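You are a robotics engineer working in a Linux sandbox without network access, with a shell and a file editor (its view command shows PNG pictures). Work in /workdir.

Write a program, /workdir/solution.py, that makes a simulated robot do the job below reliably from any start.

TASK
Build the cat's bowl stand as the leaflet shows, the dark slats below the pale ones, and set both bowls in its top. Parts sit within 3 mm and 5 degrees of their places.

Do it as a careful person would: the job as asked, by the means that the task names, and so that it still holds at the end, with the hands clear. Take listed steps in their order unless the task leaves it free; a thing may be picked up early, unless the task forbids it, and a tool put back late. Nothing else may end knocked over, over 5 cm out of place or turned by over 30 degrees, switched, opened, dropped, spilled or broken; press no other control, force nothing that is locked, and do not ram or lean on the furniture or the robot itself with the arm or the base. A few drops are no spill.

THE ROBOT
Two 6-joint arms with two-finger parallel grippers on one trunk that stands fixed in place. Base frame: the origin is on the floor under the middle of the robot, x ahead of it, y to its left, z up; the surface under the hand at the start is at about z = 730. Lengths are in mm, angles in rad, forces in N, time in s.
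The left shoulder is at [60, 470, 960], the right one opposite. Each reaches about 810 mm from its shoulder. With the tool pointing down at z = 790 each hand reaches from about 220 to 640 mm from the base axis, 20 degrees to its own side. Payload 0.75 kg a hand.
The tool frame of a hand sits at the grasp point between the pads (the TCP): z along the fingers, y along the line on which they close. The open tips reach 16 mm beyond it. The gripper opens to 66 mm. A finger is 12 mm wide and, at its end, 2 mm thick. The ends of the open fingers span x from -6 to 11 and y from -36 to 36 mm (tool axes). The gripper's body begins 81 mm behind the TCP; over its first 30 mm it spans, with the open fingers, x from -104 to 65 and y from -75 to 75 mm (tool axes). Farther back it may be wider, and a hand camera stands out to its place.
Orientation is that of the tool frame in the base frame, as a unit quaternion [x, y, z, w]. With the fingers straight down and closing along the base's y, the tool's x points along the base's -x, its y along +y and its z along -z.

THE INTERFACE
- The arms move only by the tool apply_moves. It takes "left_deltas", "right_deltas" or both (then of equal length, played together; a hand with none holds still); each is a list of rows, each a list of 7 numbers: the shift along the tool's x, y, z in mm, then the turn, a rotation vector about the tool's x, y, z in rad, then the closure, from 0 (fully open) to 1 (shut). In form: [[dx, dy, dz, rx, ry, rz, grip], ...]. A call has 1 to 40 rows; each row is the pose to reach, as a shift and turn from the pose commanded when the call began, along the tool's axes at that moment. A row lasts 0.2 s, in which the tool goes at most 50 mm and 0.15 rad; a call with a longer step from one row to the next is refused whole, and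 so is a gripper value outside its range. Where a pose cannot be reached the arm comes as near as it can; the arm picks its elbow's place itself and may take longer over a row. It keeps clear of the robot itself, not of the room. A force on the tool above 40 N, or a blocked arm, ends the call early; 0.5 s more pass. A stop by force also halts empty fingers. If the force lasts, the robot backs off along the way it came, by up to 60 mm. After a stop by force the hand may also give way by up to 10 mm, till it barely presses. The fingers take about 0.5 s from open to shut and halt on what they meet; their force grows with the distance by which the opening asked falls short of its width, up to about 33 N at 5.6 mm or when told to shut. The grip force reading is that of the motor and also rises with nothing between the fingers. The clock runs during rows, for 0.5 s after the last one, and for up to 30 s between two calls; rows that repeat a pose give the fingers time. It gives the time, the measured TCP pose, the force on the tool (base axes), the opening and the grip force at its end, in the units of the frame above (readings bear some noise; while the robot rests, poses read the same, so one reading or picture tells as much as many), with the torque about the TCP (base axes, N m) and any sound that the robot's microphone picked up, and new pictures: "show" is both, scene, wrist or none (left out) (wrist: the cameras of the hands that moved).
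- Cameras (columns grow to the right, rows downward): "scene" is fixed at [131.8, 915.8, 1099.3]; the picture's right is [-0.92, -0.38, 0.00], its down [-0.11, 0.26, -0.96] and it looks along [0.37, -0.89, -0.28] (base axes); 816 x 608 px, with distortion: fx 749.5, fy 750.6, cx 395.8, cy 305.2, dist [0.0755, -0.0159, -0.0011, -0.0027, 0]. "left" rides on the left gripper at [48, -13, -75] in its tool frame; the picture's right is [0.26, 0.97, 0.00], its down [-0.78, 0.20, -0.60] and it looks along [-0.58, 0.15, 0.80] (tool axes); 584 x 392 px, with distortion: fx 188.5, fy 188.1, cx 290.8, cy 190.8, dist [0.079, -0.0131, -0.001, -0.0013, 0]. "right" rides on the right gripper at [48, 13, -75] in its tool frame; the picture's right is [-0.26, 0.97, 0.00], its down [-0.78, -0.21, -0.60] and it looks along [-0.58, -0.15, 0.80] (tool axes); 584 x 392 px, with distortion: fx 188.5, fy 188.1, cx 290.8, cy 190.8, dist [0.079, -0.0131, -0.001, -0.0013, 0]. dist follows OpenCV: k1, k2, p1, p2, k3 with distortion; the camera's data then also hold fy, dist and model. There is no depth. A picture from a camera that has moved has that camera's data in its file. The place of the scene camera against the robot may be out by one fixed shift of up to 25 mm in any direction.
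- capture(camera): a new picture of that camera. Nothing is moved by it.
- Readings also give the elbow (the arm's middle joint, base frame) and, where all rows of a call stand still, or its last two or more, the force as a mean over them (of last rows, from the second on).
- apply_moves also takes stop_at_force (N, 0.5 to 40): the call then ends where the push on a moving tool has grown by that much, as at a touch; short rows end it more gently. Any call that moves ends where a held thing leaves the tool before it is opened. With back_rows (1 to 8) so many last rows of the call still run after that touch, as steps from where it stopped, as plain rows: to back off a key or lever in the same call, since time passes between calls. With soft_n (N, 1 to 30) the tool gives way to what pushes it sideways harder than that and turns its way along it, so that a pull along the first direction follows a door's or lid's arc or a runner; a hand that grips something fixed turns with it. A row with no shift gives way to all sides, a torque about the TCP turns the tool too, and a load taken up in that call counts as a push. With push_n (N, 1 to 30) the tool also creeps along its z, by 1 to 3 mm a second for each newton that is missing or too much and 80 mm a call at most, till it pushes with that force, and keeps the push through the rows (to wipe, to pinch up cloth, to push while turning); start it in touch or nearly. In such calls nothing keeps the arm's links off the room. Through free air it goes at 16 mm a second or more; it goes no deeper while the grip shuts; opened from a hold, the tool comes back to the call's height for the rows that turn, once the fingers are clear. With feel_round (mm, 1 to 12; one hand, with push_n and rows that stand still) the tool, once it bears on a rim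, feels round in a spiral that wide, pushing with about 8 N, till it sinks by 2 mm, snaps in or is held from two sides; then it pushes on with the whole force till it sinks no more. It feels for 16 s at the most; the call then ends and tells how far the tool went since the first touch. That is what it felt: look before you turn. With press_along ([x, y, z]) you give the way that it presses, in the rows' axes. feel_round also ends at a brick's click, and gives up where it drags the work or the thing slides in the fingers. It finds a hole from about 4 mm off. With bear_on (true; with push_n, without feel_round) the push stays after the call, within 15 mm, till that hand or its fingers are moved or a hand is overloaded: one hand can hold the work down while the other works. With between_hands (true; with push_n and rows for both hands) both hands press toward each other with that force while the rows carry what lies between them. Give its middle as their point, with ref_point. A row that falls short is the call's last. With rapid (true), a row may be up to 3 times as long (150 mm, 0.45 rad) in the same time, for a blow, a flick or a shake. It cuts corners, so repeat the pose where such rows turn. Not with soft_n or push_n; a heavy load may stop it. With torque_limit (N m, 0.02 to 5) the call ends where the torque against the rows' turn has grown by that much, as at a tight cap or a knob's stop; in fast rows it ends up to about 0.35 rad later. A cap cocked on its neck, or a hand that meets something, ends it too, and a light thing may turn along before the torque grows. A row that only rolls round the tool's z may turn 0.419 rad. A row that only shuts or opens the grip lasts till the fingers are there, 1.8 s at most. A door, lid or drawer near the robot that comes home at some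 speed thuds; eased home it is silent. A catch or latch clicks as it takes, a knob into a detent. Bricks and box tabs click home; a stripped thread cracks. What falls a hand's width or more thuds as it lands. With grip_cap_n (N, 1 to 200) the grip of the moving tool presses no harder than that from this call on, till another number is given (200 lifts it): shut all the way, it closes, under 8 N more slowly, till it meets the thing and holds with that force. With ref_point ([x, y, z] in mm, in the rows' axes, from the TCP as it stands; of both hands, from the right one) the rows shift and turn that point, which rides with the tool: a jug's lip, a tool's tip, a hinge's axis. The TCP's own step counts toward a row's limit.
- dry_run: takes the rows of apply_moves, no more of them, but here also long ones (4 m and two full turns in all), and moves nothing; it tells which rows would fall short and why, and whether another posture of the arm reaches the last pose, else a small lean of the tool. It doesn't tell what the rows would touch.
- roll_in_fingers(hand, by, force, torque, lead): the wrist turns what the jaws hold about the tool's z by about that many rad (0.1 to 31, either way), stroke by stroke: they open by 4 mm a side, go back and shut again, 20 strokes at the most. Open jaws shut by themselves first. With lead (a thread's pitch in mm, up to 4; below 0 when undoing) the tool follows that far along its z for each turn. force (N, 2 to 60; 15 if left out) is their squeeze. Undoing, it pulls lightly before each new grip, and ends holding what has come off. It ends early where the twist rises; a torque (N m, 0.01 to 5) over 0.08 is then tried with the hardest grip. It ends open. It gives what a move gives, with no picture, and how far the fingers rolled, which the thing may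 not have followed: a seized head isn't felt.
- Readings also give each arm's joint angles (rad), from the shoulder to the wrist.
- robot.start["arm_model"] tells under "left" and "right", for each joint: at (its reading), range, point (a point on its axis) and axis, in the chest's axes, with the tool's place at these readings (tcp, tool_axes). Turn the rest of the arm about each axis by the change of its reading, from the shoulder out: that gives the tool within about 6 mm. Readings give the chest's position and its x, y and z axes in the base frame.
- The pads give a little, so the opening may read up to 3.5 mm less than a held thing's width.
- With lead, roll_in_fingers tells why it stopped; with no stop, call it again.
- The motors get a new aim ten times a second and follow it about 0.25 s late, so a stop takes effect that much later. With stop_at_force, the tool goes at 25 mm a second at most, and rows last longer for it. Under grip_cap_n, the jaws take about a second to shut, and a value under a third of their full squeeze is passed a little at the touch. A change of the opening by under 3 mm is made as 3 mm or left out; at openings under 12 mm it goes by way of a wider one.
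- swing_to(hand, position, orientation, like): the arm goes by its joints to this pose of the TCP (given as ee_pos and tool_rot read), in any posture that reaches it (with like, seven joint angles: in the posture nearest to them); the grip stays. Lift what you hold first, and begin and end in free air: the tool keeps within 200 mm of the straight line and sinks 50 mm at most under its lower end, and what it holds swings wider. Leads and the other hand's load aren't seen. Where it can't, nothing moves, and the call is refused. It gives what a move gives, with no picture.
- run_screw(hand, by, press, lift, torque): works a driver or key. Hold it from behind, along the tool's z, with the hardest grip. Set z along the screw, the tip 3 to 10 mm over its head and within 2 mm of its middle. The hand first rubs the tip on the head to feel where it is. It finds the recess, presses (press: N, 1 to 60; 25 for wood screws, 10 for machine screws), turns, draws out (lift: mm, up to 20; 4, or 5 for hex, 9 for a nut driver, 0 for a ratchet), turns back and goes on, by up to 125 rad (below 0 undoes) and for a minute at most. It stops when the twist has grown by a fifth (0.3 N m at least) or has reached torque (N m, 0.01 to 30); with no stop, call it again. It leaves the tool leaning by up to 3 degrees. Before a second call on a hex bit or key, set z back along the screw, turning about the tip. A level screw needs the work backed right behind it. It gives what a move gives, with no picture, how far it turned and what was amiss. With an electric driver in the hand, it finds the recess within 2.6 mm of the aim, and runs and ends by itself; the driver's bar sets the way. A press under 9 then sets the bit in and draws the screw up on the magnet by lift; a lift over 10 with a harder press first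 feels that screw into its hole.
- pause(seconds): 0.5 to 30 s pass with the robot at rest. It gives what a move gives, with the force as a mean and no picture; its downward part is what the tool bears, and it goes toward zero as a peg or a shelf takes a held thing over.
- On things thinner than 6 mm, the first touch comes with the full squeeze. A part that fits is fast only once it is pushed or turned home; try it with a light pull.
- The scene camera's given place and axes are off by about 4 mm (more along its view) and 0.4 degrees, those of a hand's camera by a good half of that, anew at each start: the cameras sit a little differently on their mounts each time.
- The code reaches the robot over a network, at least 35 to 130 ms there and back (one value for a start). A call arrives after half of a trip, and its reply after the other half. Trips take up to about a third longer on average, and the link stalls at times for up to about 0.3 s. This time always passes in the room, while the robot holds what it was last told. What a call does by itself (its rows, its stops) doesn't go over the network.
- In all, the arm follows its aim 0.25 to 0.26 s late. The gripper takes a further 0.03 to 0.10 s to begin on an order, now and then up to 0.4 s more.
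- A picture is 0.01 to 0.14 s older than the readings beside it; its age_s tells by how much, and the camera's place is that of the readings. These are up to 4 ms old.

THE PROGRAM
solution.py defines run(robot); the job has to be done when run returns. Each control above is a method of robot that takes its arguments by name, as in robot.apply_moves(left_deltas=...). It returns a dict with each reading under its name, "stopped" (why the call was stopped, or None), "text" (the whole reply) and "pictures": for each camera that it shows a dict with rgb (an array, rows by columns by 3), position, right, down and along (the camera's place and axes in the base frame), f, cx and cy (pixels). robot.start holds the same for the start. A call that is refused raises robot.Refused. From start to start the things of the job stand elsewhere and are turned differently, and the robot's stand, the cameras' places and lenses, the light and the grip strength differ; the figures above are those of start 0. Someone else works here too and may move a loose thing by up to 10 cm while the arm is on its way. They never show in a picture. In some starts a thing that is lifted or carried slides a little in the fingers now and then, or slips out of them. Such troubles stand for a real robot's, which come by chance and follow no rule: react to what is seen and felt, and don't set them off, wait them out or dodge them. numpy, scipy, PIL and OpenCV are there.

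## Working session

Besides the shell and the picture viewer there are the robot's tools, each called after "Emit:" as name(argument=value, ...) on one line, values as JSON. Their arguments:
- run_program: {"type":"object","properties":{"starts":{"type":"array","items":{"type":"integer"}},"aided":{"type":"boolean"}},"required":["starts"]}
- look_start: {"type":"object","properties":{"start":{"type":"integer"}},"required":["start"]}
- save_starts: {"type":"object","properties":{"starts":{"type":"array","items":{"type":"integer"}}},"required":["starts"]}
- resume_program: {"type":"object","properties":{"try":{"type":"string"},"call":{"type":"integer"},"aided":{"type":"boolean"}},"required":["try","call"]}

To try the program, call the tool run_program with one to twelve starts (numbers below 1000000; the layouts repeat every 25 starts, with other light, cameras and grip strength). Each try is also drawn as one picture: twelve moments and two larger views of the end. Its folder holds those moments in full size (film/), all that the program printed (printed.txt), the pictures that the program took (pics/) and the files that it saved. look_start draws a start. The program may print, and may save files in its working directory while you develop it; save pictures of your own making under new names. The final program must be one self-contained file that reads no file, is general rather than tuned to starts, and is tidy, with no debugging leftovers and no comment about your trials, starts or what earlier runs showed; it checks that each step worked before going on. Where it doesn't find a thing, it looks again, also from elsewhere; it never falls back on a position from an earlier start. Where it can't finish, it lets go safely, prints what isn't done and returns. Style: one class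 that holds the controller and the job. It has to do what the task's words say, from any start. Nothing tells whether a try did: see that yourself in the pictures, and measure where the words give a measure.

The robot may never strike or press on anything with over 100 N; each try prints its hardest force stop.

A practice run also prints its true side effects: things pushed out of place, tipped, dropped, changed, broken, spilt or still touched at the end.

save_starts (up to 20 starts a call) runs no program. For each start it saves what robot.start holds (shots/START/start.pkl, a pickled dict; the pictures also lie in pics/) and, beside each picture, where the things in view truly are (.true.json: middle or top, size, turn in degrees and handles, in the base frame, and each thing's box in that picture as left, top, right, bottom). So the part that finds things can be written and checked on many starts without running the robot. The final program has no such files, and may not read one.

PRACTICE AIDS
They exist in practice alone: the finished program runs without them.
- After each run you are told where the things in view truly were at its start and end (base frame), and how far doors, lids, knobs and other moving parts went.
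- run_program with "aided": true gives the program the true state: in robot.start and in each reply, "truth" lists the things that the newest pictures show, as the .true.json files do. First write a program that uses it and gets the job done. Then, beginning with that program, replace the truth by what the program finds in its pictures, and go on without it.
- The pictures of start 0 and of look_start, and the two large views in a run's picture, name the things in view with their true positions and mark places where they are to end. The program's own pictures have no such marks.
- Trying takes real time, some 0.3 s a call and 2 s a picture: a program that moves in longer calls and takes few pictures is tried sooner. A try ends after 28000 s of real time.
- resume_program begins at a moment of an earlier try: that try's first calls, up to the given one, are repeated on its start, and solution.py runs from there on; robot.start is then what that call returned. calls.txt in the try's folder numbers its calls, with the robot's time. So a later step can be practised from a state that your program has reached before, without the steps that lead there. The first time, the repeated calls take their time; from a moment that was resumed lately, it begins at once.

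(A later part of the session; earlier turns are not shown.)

```bash
cd /workdir/dev && cat find.py
```

```text
    # ------------------------------------------------------------ finding the parts

    def area(self):
        """Where on the bench parts may lie."""
        x, y = self.site[:2, 3]
        return (x - 330, x + 230), (y - 560, y + 550)

    def settle(self, views, body, doubt):
        """Move a roughly placed body onto its edges in the views; returns how well it agrees with them."""
        views, known = best_views(views, body, 7, self.things), belief([body], doubt)
        if not views:
            return 0.0
        seek(views[:5], body, doubt, self.things, (3, 2.5, 2, 1.5, 1.2))
        fit(views, [body], [known], self.things, reaches=(3, 2))
        return agreement(body)

    def turn_grooves(self, views, leg, lead=0.0):
        """Turn a leg by quarters if its grooves fit the views better so, by the lead; returns whether it did."""
        views, others = best_views(views, leg, 7, self.things), [body for body in self.things if body is not leg]
        options = [thing(LEG, leg.pose @ spin(EZ, quarter * np.pi / 2)) for quarter in range(4)]
        for option in options:
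            fit(views, [option], [belief([option], spread(1.5, 3))], others, reaches=(2, 2))
        best = max(options, key=lambda option: merit(option) + lead * (option is options[0]))
        if best is not options[0]:
            leg.pose = best.pose
        return best is not options[0]

    def leg_candidates(self, views, count):
        for place in orange_rods(views, self.area(), BOARD, count, self.things):
            options = []
            for roll in rad([0, 30, 60]):
                leg = thing(LEG, place @ spin(EZ, roll))
                options.append((self.settle(views, leg, spread((2.5, 2.5, 4), (5, 5, 12), leg.pose)), leg))
            leg = max(options, key=lambda item: item[0])[1]
            self.turn_grooves(views, leg)
            yield self.settle(views, leg, spread(1.5, 3)), leg

    def slab_candidates(self, views, shape, count, fallen):
        """Bodies with their scores: as they are laid out, or in any attitude within the area where they have fallen."""
        if fallen:
            places = sweep((unexplained(view, self.things) for view in views), shape, BOARD + np.arange(-4, 140, 5),
                           fallen, attitudes(*FALLS[shape.name]), 90, 3.0 + np.ptp(fallen[1]) / 1000, 2.5)
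        else:
            headings = [0] if shape is BOWL else np.arange(0, 180, 290 / shape.bounds[1, 1])
            places = sweep(views, shape, np.array([BOARD + RESTS[shape.name][0]]), self.area(), attitudes(headings), 60)
        tried, floor = [], self.ground - 12

        def possible(body, depth):
            return headroom(floor, body.pose, shape.points) > -depth and \
                not any(overlap(body, other) for other in self.things + tried)

        for body in (thing(shape, place) for place in places):
            if len(tried) < count and possible(body, 10):
                if fallen:
                    self.settle(views, body, doubt_of(body, 7) + spread(0, (0, 12, 0), body.pose))
                score = self.settle(views, body, resting_doubt(body))
                red, green, _ = face_colour(views, body, self.things)
                dark = green < 135 and red > 1.1 * green
                yield score * possible(body, 4) * (among(shape, (PLINTH, TOP, BOWL)) or dark == (shape is DARK_SLAT)), body
                tried.append(body)

    def search(self, views, shape, count, fallen):
        """Add up to count bodies of this shape that the views show to the known things; returns whether any is."""
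        if shape is LEG:
            options = self.leg_candidates(views, count + 1)
        else:
            options = self.slab_candidates(views, shape, count + (7 if fallen else 3), shape.name in FALLS and fallen)
        found = 0
        for score, body in sorted(options, key=lambda item: -item[0]):
            if found < count and score > 0.57 and not any(overlap(body, other) for other in self.things):
                found += 1
                base = next((base for base in (self.plinth, self.rack) if base.shape is shape), None)
                if base:
                    half_turn = spin(EZ, np.pi * (body.pose[0, 0] < 0))
                    base.pose, body = body.pose @ half_turn, base
                self.things.append(body)
                for seat in self.seats:
                    if seat.base is body and seat.part:
                        seat.part.pose = where(seat)
                        self.things.append(seat.part)
        return found > 0

    def missing(self):
        """The shapes of which some are not accounted for, with their number."""
        counts = [(shape, count - sum(body.shape is shape for body in self.things)) for shape, count in KIT]
        return [(shape, count) for shape, count in counts if count]

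    def forget(self, body):
        """Strike out a thing that is not where it was thought to be, with all that is built on it."""
        if body.seat and among(self.plinth, self.things):
            body.seat.part = body.seat = None
        self.stale = True
        self.things = [other for other in self.things if other is not body and not (other.seat and other.seat.base is body)]

    def refit(self, views):
        """Fit all things and the views to each other, and forget what the views do not bear out."""
        held = [arm.held for arm in self.arms.values()]
        for arm in self.arms.values():
            arm.doubt = np.diag(ARM_ERRORS ** 2) / 9
        loose = [body for body in self.things if not body.seat and not among(body, [self.plinth, *held])]
        for known in self.adjust(views, [(body, resting_doubt(body)) for body in loose]):
            self.learn(known)
        for body in [body for body in self.things if not among(body, held)]:
            needed = 0.7 if body.shape is BOWL else 0.55
            if agreement(body) < (needed if among(body, loose) else 0.4 * (body.support[:, 0].sum() > 80)):
                self.forget(body)

    def search_all(self, views):
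        """Search the views for all that is missing; the large things first, as they hide others."""
        self.set_ground(BOARD)
        near = [] if self.dropped_at is None else [(0, [(at - 130, at + 130) for at in self.dropped_at])]
        for size, fallen in [(132, None), (0, None), (0, None), *near, (0, self.area())]:
            missing = [(shape, count) for shape, count in self.missing() if shape.bounds[1, 1] > size]
            if any([self.search(views, shape, count, fallen) for shape, count in missing]):
                self.refit(views)
        self.stale = False

    def take_stock(self):
        """Look over the whole board anew."""
        self.rounds += 1
        self.set_ground(BOARD + 130)
        views = [view for arm in self.arms.values() for view in self.scan(arm)]
        self.refit(views)
        self.search_all(views)
        self.tick_off()

    def survey(self):
        """Find the plinth, learn the errors of arms and cameras, and find the parts."""
        for arm in self.arms.values():
            self.swing(arm, self.motor_angles(arm, self.home(arm))[0])
        for guess in range(4):
            views = self.calibrate(self.find_plinth(self.picture('scene'))[guess])
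            if views:
                break
            self.park_both()
        else:
            raise Trouble('the plinth is not to be seen')
        self.search_all(views)
        scene = self.picture('scene')
        known = belief([scene], spread(12, 0.4))
        aim(scene, self.things, known.doubt)
        fit([scene], self.things, [known])
        self.scene_pose = scene.pose
        self.even_colours('scene', [scene])
```

```bash
cd /workdir/dev && cat work.py
```

```text
    # ------------------------------------------------------------ planning

    def room(self, part, margin, slack=SLACK, cost=0.0, stretch=0.0, width=None):
        """What a hand that is about this part has to keep clear of, by the margin."""
        others, width = [body for body in self.things if body is not part], width or part.shape.width
        opening = min(width + slack, WIDEST)
        return Record(tight=relief(others, self.ground, margin), wide=relief(others, self.ground, 6), cost=cost,
                      width=width, opening=opening, hand=hand_points(opening), stretch=stretch)

    def efforts(self, arm, tools, room, drop=0.0, blind=1.0):
        """How awkward these poses are for a hand that may stop drop mm above them; infinite where impossible."""
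        cost, lift = np.full(tools.shape[:-2], np.inf), np.zeros(tools.shape[:-2])
        fine = (tools[..., 2, 2] < -0.4) & (np.abs(tools[..., 2, 1]) < 0.75)
        fine[fine] = self.reachable(arm, shifted(tools[fine], (drop + 28) * EZ), room.stretch)
        lift[fine] = np.maximum(-headroom(room.tight, tools[fine], room.hand), 0)
        tools = shifted(tools, lift[..., None] * EZ)
        fine[fine] = (lift[fine] <= drop + room.stretch) & self.reachable(arm, tools[fine], room.stretch)
        tools = tools[fine]
        q, span = self.motor_angles(arm, tools)
        slant = 2 * (1 + tools[:, 2, 2]) + 2 * blind * np.maximum(tools[:, 2, 0], 0)
        crowding = lift[fine] / 12 + np.clip(-headroom(room.wide, tools, room.hand) / 6, 0, 1)
        strain = np.maximum(span / 15 - 38.3, 0) + 4 * np.maximum(np.abs(q[:, 4] - 1.15) - 0.55, 0) + \
            np.maximum(np.abs(q[:, 5]) - 2.4, 0) + np.clip((230 - tools[:, 0, 3] + arm.tool * tools[:, 0, 2]) / 30, 0, 1.5)
        unlike = np.sum(((tools[:, None] - arm.shunned) / (0.3, 0.3, 0.3, 50)) ** 2, (2, 3))
        cost[fine] = slant + crowding + strain + 3 * np.exp(-unlike).sum(1)
        return cost

    def vacant(self, part, places):
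        """Those of the places where no other loose part is in this one's way."""
        others = [body for body in self.things if not body.seat and not among(body, (part, self.plinth, self.rack))]
        heights = relief(others, 0, 3)
        return [place for place in places
                if among(place.base, self.things) and headroom(heights, where(place), part.shape.points) > 0]

    def plan(self, part, seat):
        """The first move of the best way from where a part is, at rest or held, to a seat; None if there is none."""
        shape, arms = part.shape, list(self.arms.values())
        holder = next((arm for arm in arms if arm.held is part), None)
        room = self.room(part, 2)
        tighter = self.room(part, 1, stretch=STRETCH) if holder else self.room(part, 0, 4, STOPOVER, STRETCH)
        if not self.vacant(part, [seat]):
            return None
        goals, stops = [(seat, 0.0)], self.vacant(part, stops_on(self.rack, shape))

        def moves(arm, grasps, space):
            """For each grasp, the cost of the cheapest goal to carry the part to, and which that is."""
            costs = np.array([self.efforts(arm, where(goal) @ grasps, space, goal.drop, 1.0 if goal is seat else 0.3) + rest
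                              for goal, rest in goals])
            return costs.min(0), costs.argmin(0)

        def first_move(place, onward, spaces):
            options = []
            for arm, (cost, choice) in zip(arms, onward):
                rows = np.flatnonzero(np.isfinite(cost))
                for space in spaces if len(rows) else ():
                    tools = (place @ shape.twins)[:, None] @ shape.grasps[rows]
                    total = self.efforts(arm, tools, space, blind=0.3) + (cost + shape.grasp_cost)[rows] + space.cost
                    twin, k = np.unravel_index(total.argmin(), total.shape)
                    options.append(Record(cost=total[twin, k], arm=arm, twin=shape.twins[twin], room=space,
                                          grasp=shape.grasps[rows[k]], goal=goals[choice[rows[k]]][0], slid=None))
            return min(options, key=lambda option: option.cost, default=Record(cost=np.inf))

        for stopovers in range(3):
            onward = [moves(arm, shape.grasps, room) for arm in arms]
            if holder:
                cost, choice = moves(holder, inverse(holder.in_hand @ shape.twins), tighter)
                k = cost.argmin()
                best = Record(cost=cost[k], arm=holder, twin=shape.twins[k], goal=goals[choice[k]][0])
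            else:
                best = first_move(part.pose, onward, (room, tighter))
            if best.cost < STOPOVER * (stopovers + 1) + 1 or holder and best.goal is seat and np.isfinite(best.cost):
                break
            goals = [(seat, 0.0)] + [(stop, STOPOVER + first_move(where(stop), onward, (room,)).cost) for stop in stops]
        if not np.isfinite(best.cost) and shape.edge_grasps is not None:
            best = self.plan_passing(holder, onward[holder is arms[0]][0]) if holder else self.plan_fallen(part)
        best.part, best.seat = part, seat
        return best if np.isfinite(best.cost) else None

    def easiest(self, place, grasps, costs, room):
        """The easiest of these grasps, each with its own cost, on a part in this place."""
        arms = list(self.arms.values())
        costs = np.array([self.efforts(arm, place @ grasps, room) for arm in arms]) + costs
        side, k = np.unravel_index(costs.argmin(), costs.shape)
        return Record(cost=costs[side, k], arm=arms[side], twin=np.eye(4), grasp=grasps[k], room=room, slid=None)

    def plan_fallen(self, part):
        """The best way to take a fallen slab by its edges, or else to slide it to where that can be done."""
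        shape, lying = part.shape, part.pose
        if abs(lying[2, 0]) < 0.4:
            return Record(cost=np.inf)
        grasps = (shape.twins[:, None] @ shape.edge_grasps).reshape(-1, 4, 4)
        costs = 8 * np.abs(grasps[:, 1, 2]) + (grasps[:, 1, 3] / 80) ** 2 + 6 * np.abs(grasps[:, 0, 1])
        room, tighter = (self.room(part, margin, slack, stretch=STRETCH, width=2 * shape.bounds[1, 2])
                         for margin, slack in ((2, 10), (0, 7)))
        for space in (room, tighter):
            move = self.easiest(lying, grasps, costs, space)
            if np.isfinite(move.cost):
                return move
        flat = lying @ spin(EY, np.arctan(lying[2, 2] / -lying[2, 0]))
        flat = shifted(flat, (carry(lying, shape.points)[:, 2].min() - carry(flat, shape.points)[:, 2].min()) * EZ)
        for along, across in sorted(product((0, -45, 45, -90, 90), (0, -12, 12, -24, 24, -45, 45)), key=np.linalg.norm):
            slid = shifted(flat, (along * flat[:3, 1] + across * flat[:3, 2]) * (1, 1, 0))
            if headroom(tighter.tight, slid, shape.points) > -4 and np.isfinite(self.easiest(slid, grasps, costs, room).cost):
                taps = inverse(lying) @ shifted(TAPS, lying[:3, 3] + shape.width / 2 / abs(lying[2, 0]) * EZ)
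                move = self.easiest(lying, taps, 6 * (1 + TAPS[:, 2, 2]), self.room(part, 1, 0, width=1))
                move.slid = slid
                return move
        return Record(cost=np.inf)

    def plan_passing(self, giver, onward):
        """The best way for the other hand to take a slab over by its faces, given what each grasp costs after that."""
        taker, shape, room = self.other(giver), giver.held.shape, self.room(giver.held, 2)
        meeting = pose(MEETING) @ spin(EX, giver.side * np.pi / 4) @ spin(EZ, np.pi / 2)
        offers = meeting @ inverse(giver.in_hand @ shape.twins)
        costs = self.efforts(giver, offers, room) + np.where(giver.side * offers[:, 1, 2] < 0, 0, np.inf)
        twin = costs.argmin()
        hand = [thing(piece, offers[twin]) for piece in (PALM, finger_shape(giver.opening + SLACK))]
        costs = costs[twin] + self.efforts(taker, meeting @ shape.grasps, room) + shape.grasp_cost + onward
        for k in np.argsort(costs)[:np.isfinite(costs).sum()]:
            if not any(inside(carry(meeting @ shape.grasps[k], room.hand), body, 9).any() for body in hand):
                return Record(cost=costs[k], arm=taker, twin=shape.twins[twin], grasp=shape.grasps[k], room=room,
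                              meeting=meeting)
        return Record(cost=np.inf)

    def choose(self, step):
        """The next move for a step of the leaflet: on with the part in work, else with one that lies, else the easiest."""
        held = [arm.held for arm in self.arms.values() if arm.held]
        for seat in step:
            loose = [body for body in self.things if body.shape is seat.shape and not body.seat]
            groups = [held] if held else [[body for body in loose if body is self.last],
                                          [body for body in loose if abs(body.pose[2, 2]) < 0.9], loose]
            for parts in () if seat.part else groups:
                moves = [move for move in (self.plan(part, seat) for part in parts if among(part, loose)) if move]
                if moves:
                    return min(moves, key=lambda move: move.cost)
        for part in [] if held else loose:
            self.forget(part)
        raise Trouble(f'no {step[0].shape.name} is found within reach')

    # ------------------------------------------------------------ handling

    @staticmethod
    def way_out(tool):
        """The way up that runs between the fingers."""
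        return unit(EZ - tool[2, 1] * tool[:3, 1])

    def approach(self, move):
        """Go over a part and look at it closely; returns whether the plan still holds."""
        arm, part = move.arm, move.part
        self.park(self.other(arm))
        planned = part.pose = part.pose @ move.twin
        hover = shifted(planned @ move.grasp, 50 * self.way_out(planned @ move.grasp))
        self.travel(arm, shifted(hover, max(5 - headroom(self.heights(arm, 4), hover, hand_points(WIDEST)), 0) * EZ))
        views = self.pictures([arm])
        if not self.look(views, part, 4):
            self.find_again(part)
            return False
        turned = part.shape is LEG and self.turn_grooves(views, part, 5 + 10 * self.replans)
        change = gap(part.pose, planned)
        holds = not turned and max(np.linalg.norm(change[:3]), 15 * np.linalg.norm(change[3:])) < 4 + self.replans
        self.replans = 0 if holds else self.replans + 1
        return holds

    def pick(self, move):
        """Take a part up."""
        arm, part = move.arm, move.part
        if not self.close_on(move, self.way_out(part.pose @ move.grasp)):
            self.let_go(arm, move.room.opening)
            self.find_again(part)
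            raise Trouble(f'the fingers missed the {part.shape.name}')
        arm.origin = part.pose
        self.withdraw(arm, 40 * EZ)
        self.watch(self.pictures([arm], scene=False))

    def slide(self, move):
        """Press lightly on a fallen slab with the shut fingers, and draw it to a freer place."""
        arm, part, before = move.arm, move.part, move.part.pose
        tool = arm.bias @ before @ move.grasp
        self.set_grip(arm, 0)
        self.lower(arm, shifted(tool, 15 * EZ))
        tool = shifted(tool, -4 * EZ)
        self.lower(arm, tool, free=False)
        self.follow(arm, self.line(arm, shifted(tool, gap(move.slid, before)[:3]), 5, tool)[1:], free=False)
        self.withdraw(arm, 55 * EZ)
        self.set_grip(arm, WIDEST)
        part.pose = move.slid
        self.find_again(part)
        if np.linalg.norm(gap(part.pose, before)[:3]) < 4:
            raise Trouble(f'the {part.shape.name} does not slide')

    def pass_on(self, move):
        """Hand a slab over in the air."""
        giver, taker = self.other(move.arm), move.arm
        giver.in_hand = giver.in_hand @ move.twin
        offer, take = move.meeting @ inverse(giver.in_hand), move.meeting @ move.grasp
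        self.park(taker)
        for arm, tool in ((giver, offer), (taker, take)):
            self.travel(arm, shifted(tool, 90 * self.way_out(tool)))
        self.lower(giver, offer, self.way_out(offer))
        way = self.way_out(take)
        self.lower(taker, shifted(take, 55 * way), way)
        self.watch(self.pictures([giver, taker]))
        if not self.close_on(move, way):
            self.let_go(taker, move.room.opening)
            raise Trouble(f'the {move.part.shape.name} could not be passed on')
        taker.origin = where(stops_on(self.rack, move.part.shape)[2])
        self.let_go(giver, WIDEST)
        self.watch(self.pictures([taker]))

    def close_on(self, move, way):
        """Go in to the grasp and shut the fingers; returns whether they hold the part there.

        The top hangs level only by the very middle of its bridge, where that is narrowest.
        """
        arm, part, room = move.arm, move.part, move.room
        tool = arm.bias @ part.pose @ move.grasp
        self.set_grip(arm, room.opening)
        self.lower(arm, shifted(tool, 26 * way), way)
        for attempt, along in enumerate((0, -2, 2, 0)):
            if attempt:
                self.set_grip(arm, room.opening)
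            self.lower(arm, shifted(tool, along * np.cross(tool[:3, 1], way)), way, free=False)
            if gap(self.true_tool(arm), tool)[:3] @ way > 5.5:
                return False
            self.set_grip(arm, 0)
            if part.shape is not TOP or arm.opening < room.width + 0.85:
                break
        if abs(arm.opening + 1 - room.width) < 4.5:
            arm.held, arm.grasp, arm.in_hand = part, move.grasp, inverse(self.seen_tool(arm)) @ part.pose
            arm.in_hand[1, 3] = inverse(move.grasp)[1, 3]
        return arm.held is part

    def let_go(self, arm, opening):
        self.relax(arm)
        arm.held = None
        self.set_grip(arm, max(opening, arm.opening + 6))
        self.withdraw(arm, 55 * self.way_out(self.true_tool(arm)))
        self.set_grip(arm, WIDEST)

    def set_down(self, arm):
        """Give up a grasp: set the part gently where it came from or on the rack, whichever is handier."""
        part, room = arm.held, self.room(arm.held, 1)
        grasp = arm.grasp if part.shape is TOP else inverse(arm.in_hand)
        stops = [where(stop) for stop in self.vacant(part, stops_on(self.rack, part.shape)) if not stop.entry]
        tools = np.array([arm.origin, *stops])[:, None] @ part.shape.twins @ grasp
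        costs = self.efforts(arm, tools, room, blind=0.3)
        costs[0] = np.minimum(costs[0] + 3, 100)
        costs += np.linalg.norm(gap(tools, self.true_tool(arm)) * np.repeat([0.01, 3], 3), axis=-1)
        tool = tools[np.unravel_index(costs.argmin(), costs.shape)]
        if np.linalg.norm(gap(tool, self.true_tool(arm))[:2]) > 20:
            self.park(self.other(arm))
            self.travel(arm, shifted(tool, 45 * EZ))
        for height in [*np.arange(min(gap(self.true_tool(arm), tool)[2] - 8, 40), 3, -8), -1]:
            self.lower(arm, shifted(tool, height * EZ), free=False)
            if gap(self.true_tool(arm), tool)[2] > height + 4.5:
                break
        self.let_go(arm, room.opening)
        part.pose = tool @ inverse(grasp)
        self.find_again(part)

    def find_again(self, part):
        """Look for a part near where it was thought to be, and forget it if it is not there."""
        views = self.examine(part)
        if not self.look(views, part, 12):
            self.forget(part)
            raise Trouble(f'the {part.shape.name} is not where it was')
        if part.shape is LEG:
            self.turn_grooves(views, part, 2)

    def carry_to(self, arm, goal, height, free=True):
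        """Lower the held part to a height over its goal; returns whether it got there."""
        arm.aim = arm.bias @ shifted(where(goal), height * EZ) @ inverse(arm.in_hand)
        if not self.reachable(arm, arm.aim, STRETCH + 2):
            raise Trouble(f'the {goal.name} is out of reach with this grasp')
        self.lower(arm, arm.aim, free=free)
        return misfit(arm.held, goal)[:, 2].max() < height + 6

    def sweep_across(self, arm, goal):
        """Keep a part that has caught on a rim lightly pressed, and move it across its holes.

        A hand that is held up is also thrust away from its shoulder, so it is drawn back as well.
        """
        part, last = arm.held, arm.aim
        step = leverage(gap(last, part.pose)[:3]) @ (gap(where(goal), part.pose) * (2, 2, 0, 0, 0, 2))
        step[:3] += 0.2 * gap(self.true_tool(arm), last)[2] * unit((arm.shoulder - last[:3, 3]) * (1, 1, 0)) - 2 * EZ
        arm.aim = nudge(last, step)
        self.follow(arm, self.line(arm, arm.aim, 2, last)[1:], free=False)

    def thread(self, eyes, goal):
        """Bring the held part into the mouth of its holes or grooves; returns whether it went in."""
        arm = eyes[0]
        self.watch(self.pictures(eyes, scene=False))
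        self.carry_to(arm, goal, goal.entry - 8, free=False)
        for sweeps in range(4):
            self.watch(self.pictures(eyes))
            if entered(arm.held, goal) or sweeps == 3 or np.abs(misfit(arm.held, goal).mean(0)[:2]).max() > 5:
                return entered(arm.held, goal)
            self.sweep_across(arm, goal)

    def insert(self, eyes, goal, room):
        """Lower the held part to its goal as far as the fingers have room, trying anew where it catches."""
        arm = eyes[0]
        for _ in range(3):
            self.watch(self.pictures(eyes))
            if self.carry_to(arm, goal, goal.entry + 7) and (not goal.entry or self.thread(eyes, goal)):
                lift = -headroom(room.tight, where(goal) @ inverse(arm.in_hand), room.hand)
                lift = np.clip(lift, -2, max(goal.entry - 8, 3))
                for height in [*np.arange(goal.entry - 28, lift + 4, -20), lift]:
                    if not self.carry_to(arm, goal, height, free=False):
                        break
                if not goal.entry or entered(arm.held, goal):
                    return
            self.withdraw(arm, (goal.entry + 22 - misfit(arm.held, goal)[:, 2].min()) * EZ)
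        raise Trouble(f'the {goal.name} does not go in')

    def put(self, move):
        """Set the held part down at the move's goal, and check where it is then."""
        arm, part, goal = move.arm, move.part, move.goal
        arm.in_hand, other, eyes = arm.in_hand @ move.twin, self.other(arm), [arm]
        self.park(other)
        self.travel(arm, shifted(where(goal), (goal.entry + 24) * EZ) @ inverse(arm.in_hand))
        if goal.entry and not among(part.shape, (LEG, BOWL)):
            ends = carry(part.pose, np.outer([-0.9, 0, 0.9], part.shape.bounds[1] * EY))
            long = part.shape is not PANEL
            target = ends[np.argmax(other.side * ends[:, 1]) if long else 1]
            eyes += [other] * self.point_camera(other, part, target, 190 if long else 260)
        room = self.room(part, 1)
        self.insert(eyes, goal, room)
        self.let_go(arm, room.opening)
        part.pose = where(goal)
        views = self.pictures(eyes)
        if not self.look(views, part, 5) or not self.sits(part, goal) or \
                part.shape is LEG and self.turn_grooves(views, part, -5):
            self.find_again(part)
        self.tick_off()
        if goal is move.seat and not goal.part:
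            raise Trouble(f'the {goal.name} does not sit right')
        if part.shape is BOWL and part.seat:
            self.centre(arm, part)

    def off_centre(self, arm, bowl):
        """The level way from a seated bowl to the middle of its hole, as this hand sees it."""
        bowl.pose = where(bowl.seat)
        self.conclude(self.adjust(self.pictures([arm]), [(bowl, spread((2, 2, 0.15), 0.15))]), bowl)
        return gap(where(bowl.seat), bowl.pose)[:3] * (1, 1, 0)

    def centre(self, arm, bowl):
        """Nudge a seated bowl till it is seen in the middle of its hole."""
        lookout = self.true_tool(arm)
        for _ in range(3):
            off = self.off_centre(arm, bowl)
            if np.linalg.norm(off) < NUDGE:
                return
            self.push_bowl(bowl, off)
            self.park(self.other(arm))
            self.travel(arm, lookout)

    def push_bowl(self, bowl, shift):
        """Shift a seated bowl a little, from inside, with the shut fingers."""
        way, room, arms = unit(shift), self.room(bowl, 1), list(self.arms.values())
        tools = touches(bowl.pose[:3, 3] + shift, way)
        costs = np.array([self.efforts(arm, tools, room, 15, 0.3) + self.parked(arm) for arm in arms])
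        side, k = np.unravel_index((costs - 2 * tools[:, :3, 2] @ way).argmin(), costs.shape)
        if not np.isfinite(costs[side, k]):
            raise Trouble('the bowl cannot be reached in its hole')
        arm = arms[side]
        self.park(self.other(arm))
        self.travel(arm, shifted(tools[k], 45 * EZ - 12 * way))
        self.off_centre(arm, bowl)
        tool = arm.bias @ touches(bowl.pose[:3, 3] + shift, way)[k]
        self.set_grip(arm, 0)
        self.lower(arm, shifted(tool, -12 * way))
        self.lower(arm, tool, -way, free=False)
        self.withdraw(arm, 40 * EZ - 20 * way)
        self.set_grip(arm, WIDEST)

    def tick_off(self):
        """Count the seats as filled in which a part is seen to sit."""
        for seat in self.seats:
            for part in self.things:
                if part.shape is seat.shape and not part.seat and not seat.part and self.sits(part, seat):
                    seat.part, part.seat = part, seat

    @staticmethod
    def sits(part, place):
        align(part, where(place))
        return (np.abs(misfit(part, place)) < (5, 5, 2.8)).all()

    # ------------------------------------------------------------ the job

    def empty_hands(self):
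        for arm in self.arms.values():
            if arm.held:
                self.set_grip(arm, 0)
                if arm.opening > 3:
                    self.set_down(arm)
                else:
                    self.dropped_at = arm.held.pose[:2, 3]
                    self.forget(arm.held)
                    self.let_go(arm, 30)

    def work(self):
        """Fill the seats in the leaflet's order, till all are done or troubles get too many."""
        troubles, troubled = 0, True
        for _ in range(150):
            step, aim = next((step for step in self.steps if not all(seat.part for seat in step)), None), None
            if step is None:
                return
            try:
                if troubled:
                    troubled = False
                    self.empty_hands()
                    self.stale = bool(self.missing())
                if self.stale and not any(arm.held for arm in self.arms.values()):
                    self.take_stock()
                    continue
                move = self.choose(step)
                self.last = move.part
                if move.arm.held:
                    aim = where(move.goal) @ inverse(move.arm.in_hand @ move.twin)
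                    self.put(move)
                    troubles *= move.goal is not move.seat
                elif self.other(move.arm).held:
                    aim = move.meeting @ move.grasp
                    self.pass_on(move)
                else:
                    aim = move.part.pose @ move.twin @ move.grasp
                    if self.approach(move):
                        (self.pick if move.slid is None else self.slide)(move)
            except (Trouble, self.robot.Refused) as trouble:
                self.note(trouble)
                troubles, troubled = troubles + 1, True
                if troubles > 8:
                    raise
                if aim is not None:
                    move.arm.shunned = np.vstack([move.arm.shunned, [aim]])

    def note(self, trouble):
        pass

    def build(self):
        for stages in ((self.survey, self.work), (self.empty_hands,), (self.park_both,)):
            try:
                for stage in stages:
                    stage()
            except (Trouble, self.robot.Refused) as trouble:
                print('Stopped because', trouble)
        undone = [seat.name for seat in self.seats if not seat.part]
        print('Not done: ' + ', '.join(undone) if undone else 'The stand is built and both bowls are in it.')
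```

```bash
cd /workdir/dev && cat plan.py && cat t14.py t41.py t46.py t40.py drop.py par.sh
```

```text
# ---------------------------------------------------------------- grasps and seats

PINCH = np.array([3.5, 0, 10])  # where the pads press, in the tool's frame
VIEW_EDGE = 52.0  # how far along the tool's x a hand camera sees what the hand holds


def pinches(points, headings, leans, roll=0):
    """Tool poses for all these pinch points (x runs along the heading), headings and leans, in degrees."""
    tools = pose(points)[:, None] @ spin(EX, rad(roll)) @ tool_at((0, 0, 0), 0.0, rad(leans)) @ pose(-PINCH)
    return (spin(EZ, rad(headings))[:, None, None] @ tools).reshape(-1, 4, 4)


def handle(shape, grasps, width, twins, reach=np.inf, sight=6.0):
    """Tell a shape its grasps, the fingers' gap, and the turns that leave it alike.

    A grasp costs more as it lies off the shape's middle, by 1 at the reach, and as more of the shape lies
    behind the hand camera's view, by the worth of its sight.
    """
    pinch = carry(grasps, PINCH[None])[:, 0]
    unseen = np.mean(carry(inverse(grasps), shape.points)[..., 0] > VIEW_EDGE, 1)
    shape.grasps, shape.width, shape.twins, shape.edge_grasps = grasps, width, np.array(twins), None
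    shape.grasp_cost = np.sum((pinch / reach) ** 2, 1) + sight * (unseen - unseen.min()) + \
        0.3 * (np.sum(pinch * grasps[:, :3, 2], 1) > 0)


HALF_TURNS = [np.eye(4), *spin(np.eye(3), np.pi)]
SLAT_GRASPS = pinches([(x, 0, z) for x in range(-110, 111, 10) for z in (1, 8)], [90, 270], range(-60, 61, 5))
handle(LEG, pinches([(x, 0, z) for x in (-9.5, -5, 0, 5, 9.5) for z in (-27, -18, -7, 7, 18, 27)], [0, 90, 180, 270],
                    np.arange(-180, 180, 7.5)), 28.0, [np.eye(4), spin(unit([1, 1, 0]), np.pi)], (7, 7, 26))
handle(DARK_SLAT, SLAT_GRASPS, 8.0, HALF_TURNS, (90, 90, 9))
handle(PALE_SLAT, SLAT_GRASPS, 8.0, HALF_TURNS, (90, 90, 9))
handle(PANEL, pinches([(x, 0, z) for x in range(-20, 21, 10) for z in (10, 20)], [90, 270], range(-60, 61, 5)),
       8.0, HALF_TURNS, (25, 25, 22))
handle(TOP, pinches([(-0.7, 0, -2)], [0, 180], range(-45, 46, 3)), 29.0, HALF_TURNS, sight=0)
# The outer finger slants from the bowl's flange to its wall; in any other grasp the bowl would swing.
handle(BOWL, np.concatenate([pinches([(0, 47.2 * side, -8.0)], range(0, 360, 15), range(-30, 26, 5), -32 * side)
                             for side in (-1, 1)]), 9.0, spin(EZ, rad(np.arange(0, 360, 15))))

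# A slab that has fallen flat can only be taken by its edges; the panel near an end, to leave room for the other hand.
for slab, places in ((DARK_SLAT, range(-115, 116, 23)), (PALE_SLAT, range(-115, 116, 23)), (PANEL, (-32, 32))):
    slab.edge_grasps = np.concatenate([spin(EY, np.pi / 2) @ pinches([(x, 0, 1.5) for x in places], [90, 270], range(-32, 33, 8))
                                       @ pose(PINCH) @ spin(EX, rad(roll)) @ pose(-PINCH) for roll in (-11, 0, 11)])
# The ways to set the ends of the shut fingers on a point.
TAPS = tool_at((0, 0, 0), rad(np.arange(0, 360, 15))[:, None], rad(np.arange(0, 50, 5))).reshape(-1, 4, 4) @ pose([-PINCH[0], 0, -16])


def touches(middle, way, depth=9.0, slope=0.25):
    """Tool poses in which the shut fingers reach into a bowl and touch its wall, along the way from its middle."""
    sections = np.linspace(*FINGER[:2], 120)
    corners = np.array([(x, y, z) for z, left, right, _, half in sections for x in (left, right) for y in (-half, half)])
    tools = shifted(TAPS, -depth * EZ)
    points = carry(tools, corners)
    wall = np.where(points[..., 2] < 0, BOWL_MOUTH + slope * points[..., 2], 1e3)
    strokes = np.sqrt(wall ** 2 - (points @ np.cross(EZ, way)) ** 2) - points @ way
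    return shifted(tools, middle + np.outer(strokes.min(1) + 0.5, way))


def squared(in_hand):
    """The nearest pose of a flat-faced part that lies flat between the pads."""
    across = in_hand[:3, :3] @ np.round(in_hand[1, :3])
    flat = pose(PINCH, turn(np.cross(across, EY))) @ pose(-PINCH) @ in_hand
    return shifted(flat, -flat[1, 3] * EY)


def slips(tool, in_hand):
    """Where a held part would be after sliding down or tipping between the pads."""
    down = -unit(tool[2, :3] * (1, 0, 1))
    return [tool @ pose(PINCH + slide * down) @ spin(EY, rad(tip)) @ pose(-PINCH) @ in_hand
            for slide, tip in ((12, 0), (24, 0), (34, 0), (4, 18), (4, -18))]


def spot(name, shape, base, at, yaw=0, entry=0.0, drop=0.0, attitude=np.eye(4)):
    """A place for a part on a base. The part meets its holes entry mm above it, and may be let go drop mm early."""
    return Record(name=name, shape=shape, base=base, local=pose(at) @ spin(EZ, rad(yaw)) @ attitude, entry=entry,
                  drop=drop, part=None)


def seats_on(plinth):
    """The leaflet's steps in their order; in each, the far seats come first."""
    rows, ends = (('far', 1), ('near', -1)), (('right', -1), ('left', 1))
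    return [[spot(f'{row} {end} leg', LEG, plinth, (60 * x, 140 * y, 42), 180 * (y > 0) + 90 * (x != y), 15)
             for row, x in rows for end, y in ends],
            [spot(f'{row} dark slat', DARK_SLAT, plinth, (60 * x, 0, 26), 0, 64, 48) for row, x in rows],
            [spot(f'{row} pale slat', PALE_SLAT, plinth, (60 * x, 0, 58), 0, 32, 20) for row, x in rows],
            [spot(f'{end} end panel', PANEL, plinth, (0, 140 * y, 41.5), 90, 64, 30) for end, y in ends],
            [spot('top', TOP, plinth, (0, 0, 82), 0, 15)],
            [spot(f'{end} bowl', BOWL, plinth, (0, 66 * y, 91), 0, 40, 30) for end, y in ends]]


def stops_on(rack, shape):
    """Where a part can stand on the rack, to be taken again by another grasp or by the other hand."""
    if shape is LEG:
        return [spot('rack', LEG, rack, (*at, 40), yaw, 15) for at in RACK_HOLES for yaw in (0, 90, 180, 270)] + \
            [spot('rack', LEG, rack, (0, y, 22), attitude=spin(EX, np.pi / 2) @ spin(EZ, roll))
             for y in (-72, 0, 72) for roll in rad([0, 90, 180, 270])]
    height = 8 - shape.bounds[0, 2]
    return [spot('rack', shape, rack, (0, y, height)) for y in (-72, -36, 0, 36, 72) if shape is not TOP]


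def where(place):
    return place.base.pose @ place.local


def misfit(part, place):
    """How far each of the part's corners is from where the place wants it."""
    corners = box_points(part.shape.bounds)
    return carry(part.pose, corners) - carry(where(place), corners)


def entered(part, place):
    return misfit(part, place)[:, 2].max() < place.entry - 3.5


def align(part, target):
    """Of the part's poses that look alike, take the one nearest to the target."""
    twins = part.pose @ part.shape.twins
    part.pose = twins[np.argmin(np.linalg.norm(gap(twins, target)[:, 3:], axis=1))]
"""Plan whole builds offline from cached surveys: t14.py [-v] starts..."""
from t9 import *
exec(open('tracer.py').read())
class R:
    Refused=Exception
    def __init__(s,n): s.start=pickle.load(open(f'/workdir/shots/{n}/start.pkl','rb'))
SH={s.name:s for s,_ in KIT}; SH.update(dark=DARK_SLAT,pale=PALE_SLAT,panel=PANEL)
def world(s):
    b=StandBuilder(R(s)); th,vs,ar=pickle.load(open(f'/workdir/v/found{s}.pkl','rb'))
    for n,p in th:
        o={'plinth':b.plinth,'rack':b.rack}.get(n) or thing(SH[n],p); o.pose=p; b.things.append(o)
    for k,(e,d) in ar.items(): b.arms[k].errors=e
    b.site=b.plinth.pose; b.set_ground(BOARD); return b
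if __name__=='__main__':
  V='-v' in sys.argv
  for s in [int(a) for a in sys.argv[1:] if a!='-v']:
    b=world(s); t=time.time(); out=[]
    for step in b.steps:
        while not all(x.part for x in step):
            try: m=b.choose(step)
            except Trouble as e: out.append('\n  NO PLAN %s'%e); break
            part=b.last=m.part; part.pose=part.pose@m.twin; pk=carry(m.grasp,PINCH[None])[0]
            if V or m.cost>6 and m.goal is m.seat or m.cost>11 or part.shape is LEG and m.goal is not m.seat: out.append('\n  %s %.1f: %s %s %s>%s %s'%(m.seat.name,m.cost,m.arm.name[0],pk.round().astype(int),tl(part.pose@m.grasp),tl(where(m.goal)@m.grasp),'' if m.goal is m.seat else 'rack'))
            part.pose=where(m.goal)
            if m.goal is m.seat: part.seat,m.seat.part=m.seat,part
    print(s,round(time.time()-t),''.join(out),flush=True)
"""flat slabs at random places: can they be planned?"""
from t14 import *
rng=np.random.default_rng(1)
b=world(0)
for s in b.steps[0]:
    p=next(x for x in b.things if x.shape is LEG and not x.seat); p.pose=where(s); p.seat,s.part=s,p
for shape,step in ((DARK_SLAT,1),(PANEL,3)):
  part=next(x for x in b.things if x.shape is shape); T0=part.pose; n=0
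  while n<14:
    part.pose=pose([rng.uniform(330,620),rng.uniform(-300,450),0])@spin(EZ,rng.uniform(0,6.3))@spin(EY,np.pi/2)
    H=relief([x for x in b.things if x is not part],b.ground,0); z=-headroom(H,part.pose,shape.points)
    if z>775: continue
    n+=1; part.pose=shifted(part.pose,z*EZ); t=time.time()
    m=b.plan(part,b.steps[step][n%2]); o='%s %s h%d:'%(shape.name,part.pose[:3,3].round(),np.degrees(np.arctan2(part.pose[1,1],part.pose[0,1])))
    if m:
        a=m.arm; o+=' %s %s %s %.1f'%(a.name,carry(m.grasp,PINCH[None])[0].round(),tl(part.pose@m.twin@m.grasp),m.cost)
        a.held,a.in_hand,op=part,inverse(m.grasp),a.opening; a.opening=m.room.width; m=b.plan(part,b.steps[step][n%2]); a.held,a.opening=None,op
        o+=' -> %s %s %s %.1f'%(m.arm.name,carry(m.grasp,PINCH[None])[0].round(),tl(m.grasp),m.cost) if m else ' NO PASS'
    print(o,'%.1fs'%(time.time()-t))
  part.pose=T0
"""t46.py RUN_startS shape [n...]: fallen search on 'search' snapshots, against truth"""
from snap import *
r=Run(sys.argv[1]); shape=next(s for n,s in SH.items() if sys.argv[2] in n); want=[int(a) for a in sys.argv[3:]]
def truth_of(b,views):
    T={tuple(t['centre']):t for v in views for t in v.truth}; pl=next(t for t in T.values() if 'plinth' in t['name'])
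    R=spin(EZ,turn_of(b.plinth.pose)[2]-rad((pl['yaw']+180)%180-90))[:3,:3]
    return [(b.plinth.pose[:3,3]+R@(np.array(t['centre'])-pl['centre']-[0,0,1.5]),t) for t in T.values() if shape.name.split()[0] in t['name'] and t['tilt']>3]
for x in r.snaps:
    if x['kind']!='search' or want and x['n'] not in want: continue
    b,views,_=r.restore(x)
    if not any(s is shape for s,_ in b.missing()): continue
    tr=truth_of(b,views)
    if not tr: continue
    c=tr[0][0]; b.refit(views); t=time.time()
    C=list(b.slab_candidates(views,shape,8,[(a-130,a+130) for a in c[:2]+(35,-25)]))
    print('#%d'%x['n'],len(views),'%.0fs'%(time.time()-t),' '.join('%s%.2f/%d(d%d t%d)'%('*'*int(np.linalg.norm(o.pose[:3,3]-c)<12),sc,o.support[:,0].sum(),np.linalg.norm(o.pose[:3,3]-c),np.degrees(np.arccos(abs(o.pose[2,2])))) for sc,o in C),flush=True)
"""t40.py RUN_startS...: replay the first survey, list candidate scores"""
from t9 import *
exec(open('tracer.py').read())
import stand
stand.SCAN[:]=stand.SCAN[:9] if sys.argv[1]<'016' else stand.SCAN
for run in sys.argv[1:]:
    R=Replay('/workdir/runs/'+run); R.L=R.L[:70]; out=[]; t=time.time()
    class M(StandBuilder):
        def leg_candidates(s,*a):
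            o=list(super().leg_candidates(*a)); out.append('leg:'+','.join('%d'%(100*x) for x in sorted([x for x,_ in o])[::-1])); return o
        def slab_candidates(s,v,shape,c,f):
            o=list(super().slab_candidates(v,shape,c,f)); out.append(shape.name[:4]+'F'*f+':'+','.join('%d'%(100*x) for x in sorted([x for x,_ in o])[::-1][:c-2])); return o
        def forget(s,b): out.append('forget %s %.2f'%(b.shape.name,agreement(b))); super().forget(b)
    b=M(R)
    try: b.survey()
    except End as e: print('end',e)
    print(run[-7:],'%.0fs'%(time.time()-t),' '.join(out),[(a.name,n) for a,n in b.missing()],'min %.2f'%min(agreement(x) for x in b.things),flush=True)

NUDGE=0.9
class Dev(Dev):
    """Fault injection: opens the fingers in mid-air to test the recovery from a drop."""
    def __init__(s,robot):
        super().__init__(robot)
        s.rng=np.random.default_rng(int(re.search(r'start(\d+)',os.getcwd()).group(1))+SEED)
        counts={'leg':4,'dark slat':3,'pale slat':3,'end panel':3,'top':1,'bowl':2}
        s.victims={n:s.rng.integers(counts[n]) for n in s.rng.choice(list(counts),DROPS,replace=False,p=WEIGHTS)}; s.fuse=None; s.seen={}
        say('VICTIMS',s.victims)
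        plain=robot.apply_moves
        def apply_moves(**k):
            (key,rows),=k.items(); arm=s.arms[key.split('_')[0]]
            if s.fuse is None or not arm.held or len(rows)<2: return plain(**k)
            if s.fuse>=len(rows):
                s.fuse-=len(rows); return plain(**k)
            rows=[list(r) for r in rows[:s.fuse+2]]
            for r in rows[s.fuse:]: r[6]=max(1-(arm.opening+(30 if arm.held.shape is LEG else 14))/WIDEST,0)
            s.fuse=None; plain(**{key:rows}); r=dict(plain(**{key:[[0,0,0,0,0,0,1.0]]}))
            s.p('DROPPED',arm.held.shape.name,'at',np.round(r[arm.name+'_ee_pos']),'opening',r[arm.name+'_opening'])
            r['stopped']='injected drop'; return r
        robot.apply_moves=apply_moves
    def close_on(s,move,way):
        ok=super().close_on(move,way); n=move.part.shape.name
        if ok and not hasattr(move,'meeting'):
            if s.seen.get(n,0)==s.victims.get(n): s.fuse=int(s.rng.integers(3,22))
            s.seen[n]=s.seen.get(n,0)+1
        return ok
    def insert(s,*a):
        s.fuse=None; return super().insert(*a)
import re
SEED=0; DROPS=3; WEIGHTS=[.2,.17,.17,.18,.13,.15]
#!/bin/bash
export OMP_NUM_THREADS=1 OPENBLAS_NUM_THREADS=1
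cd /workdir/dev; python build.py
python $1 0 3 5 10 12 > ../v/o1.txt 2>&1 &
python $1 13 14 17 18 22 > ../v/o2.txt 2>&1; wait; cat ../v/o1.txt ../v/o2.txt
```

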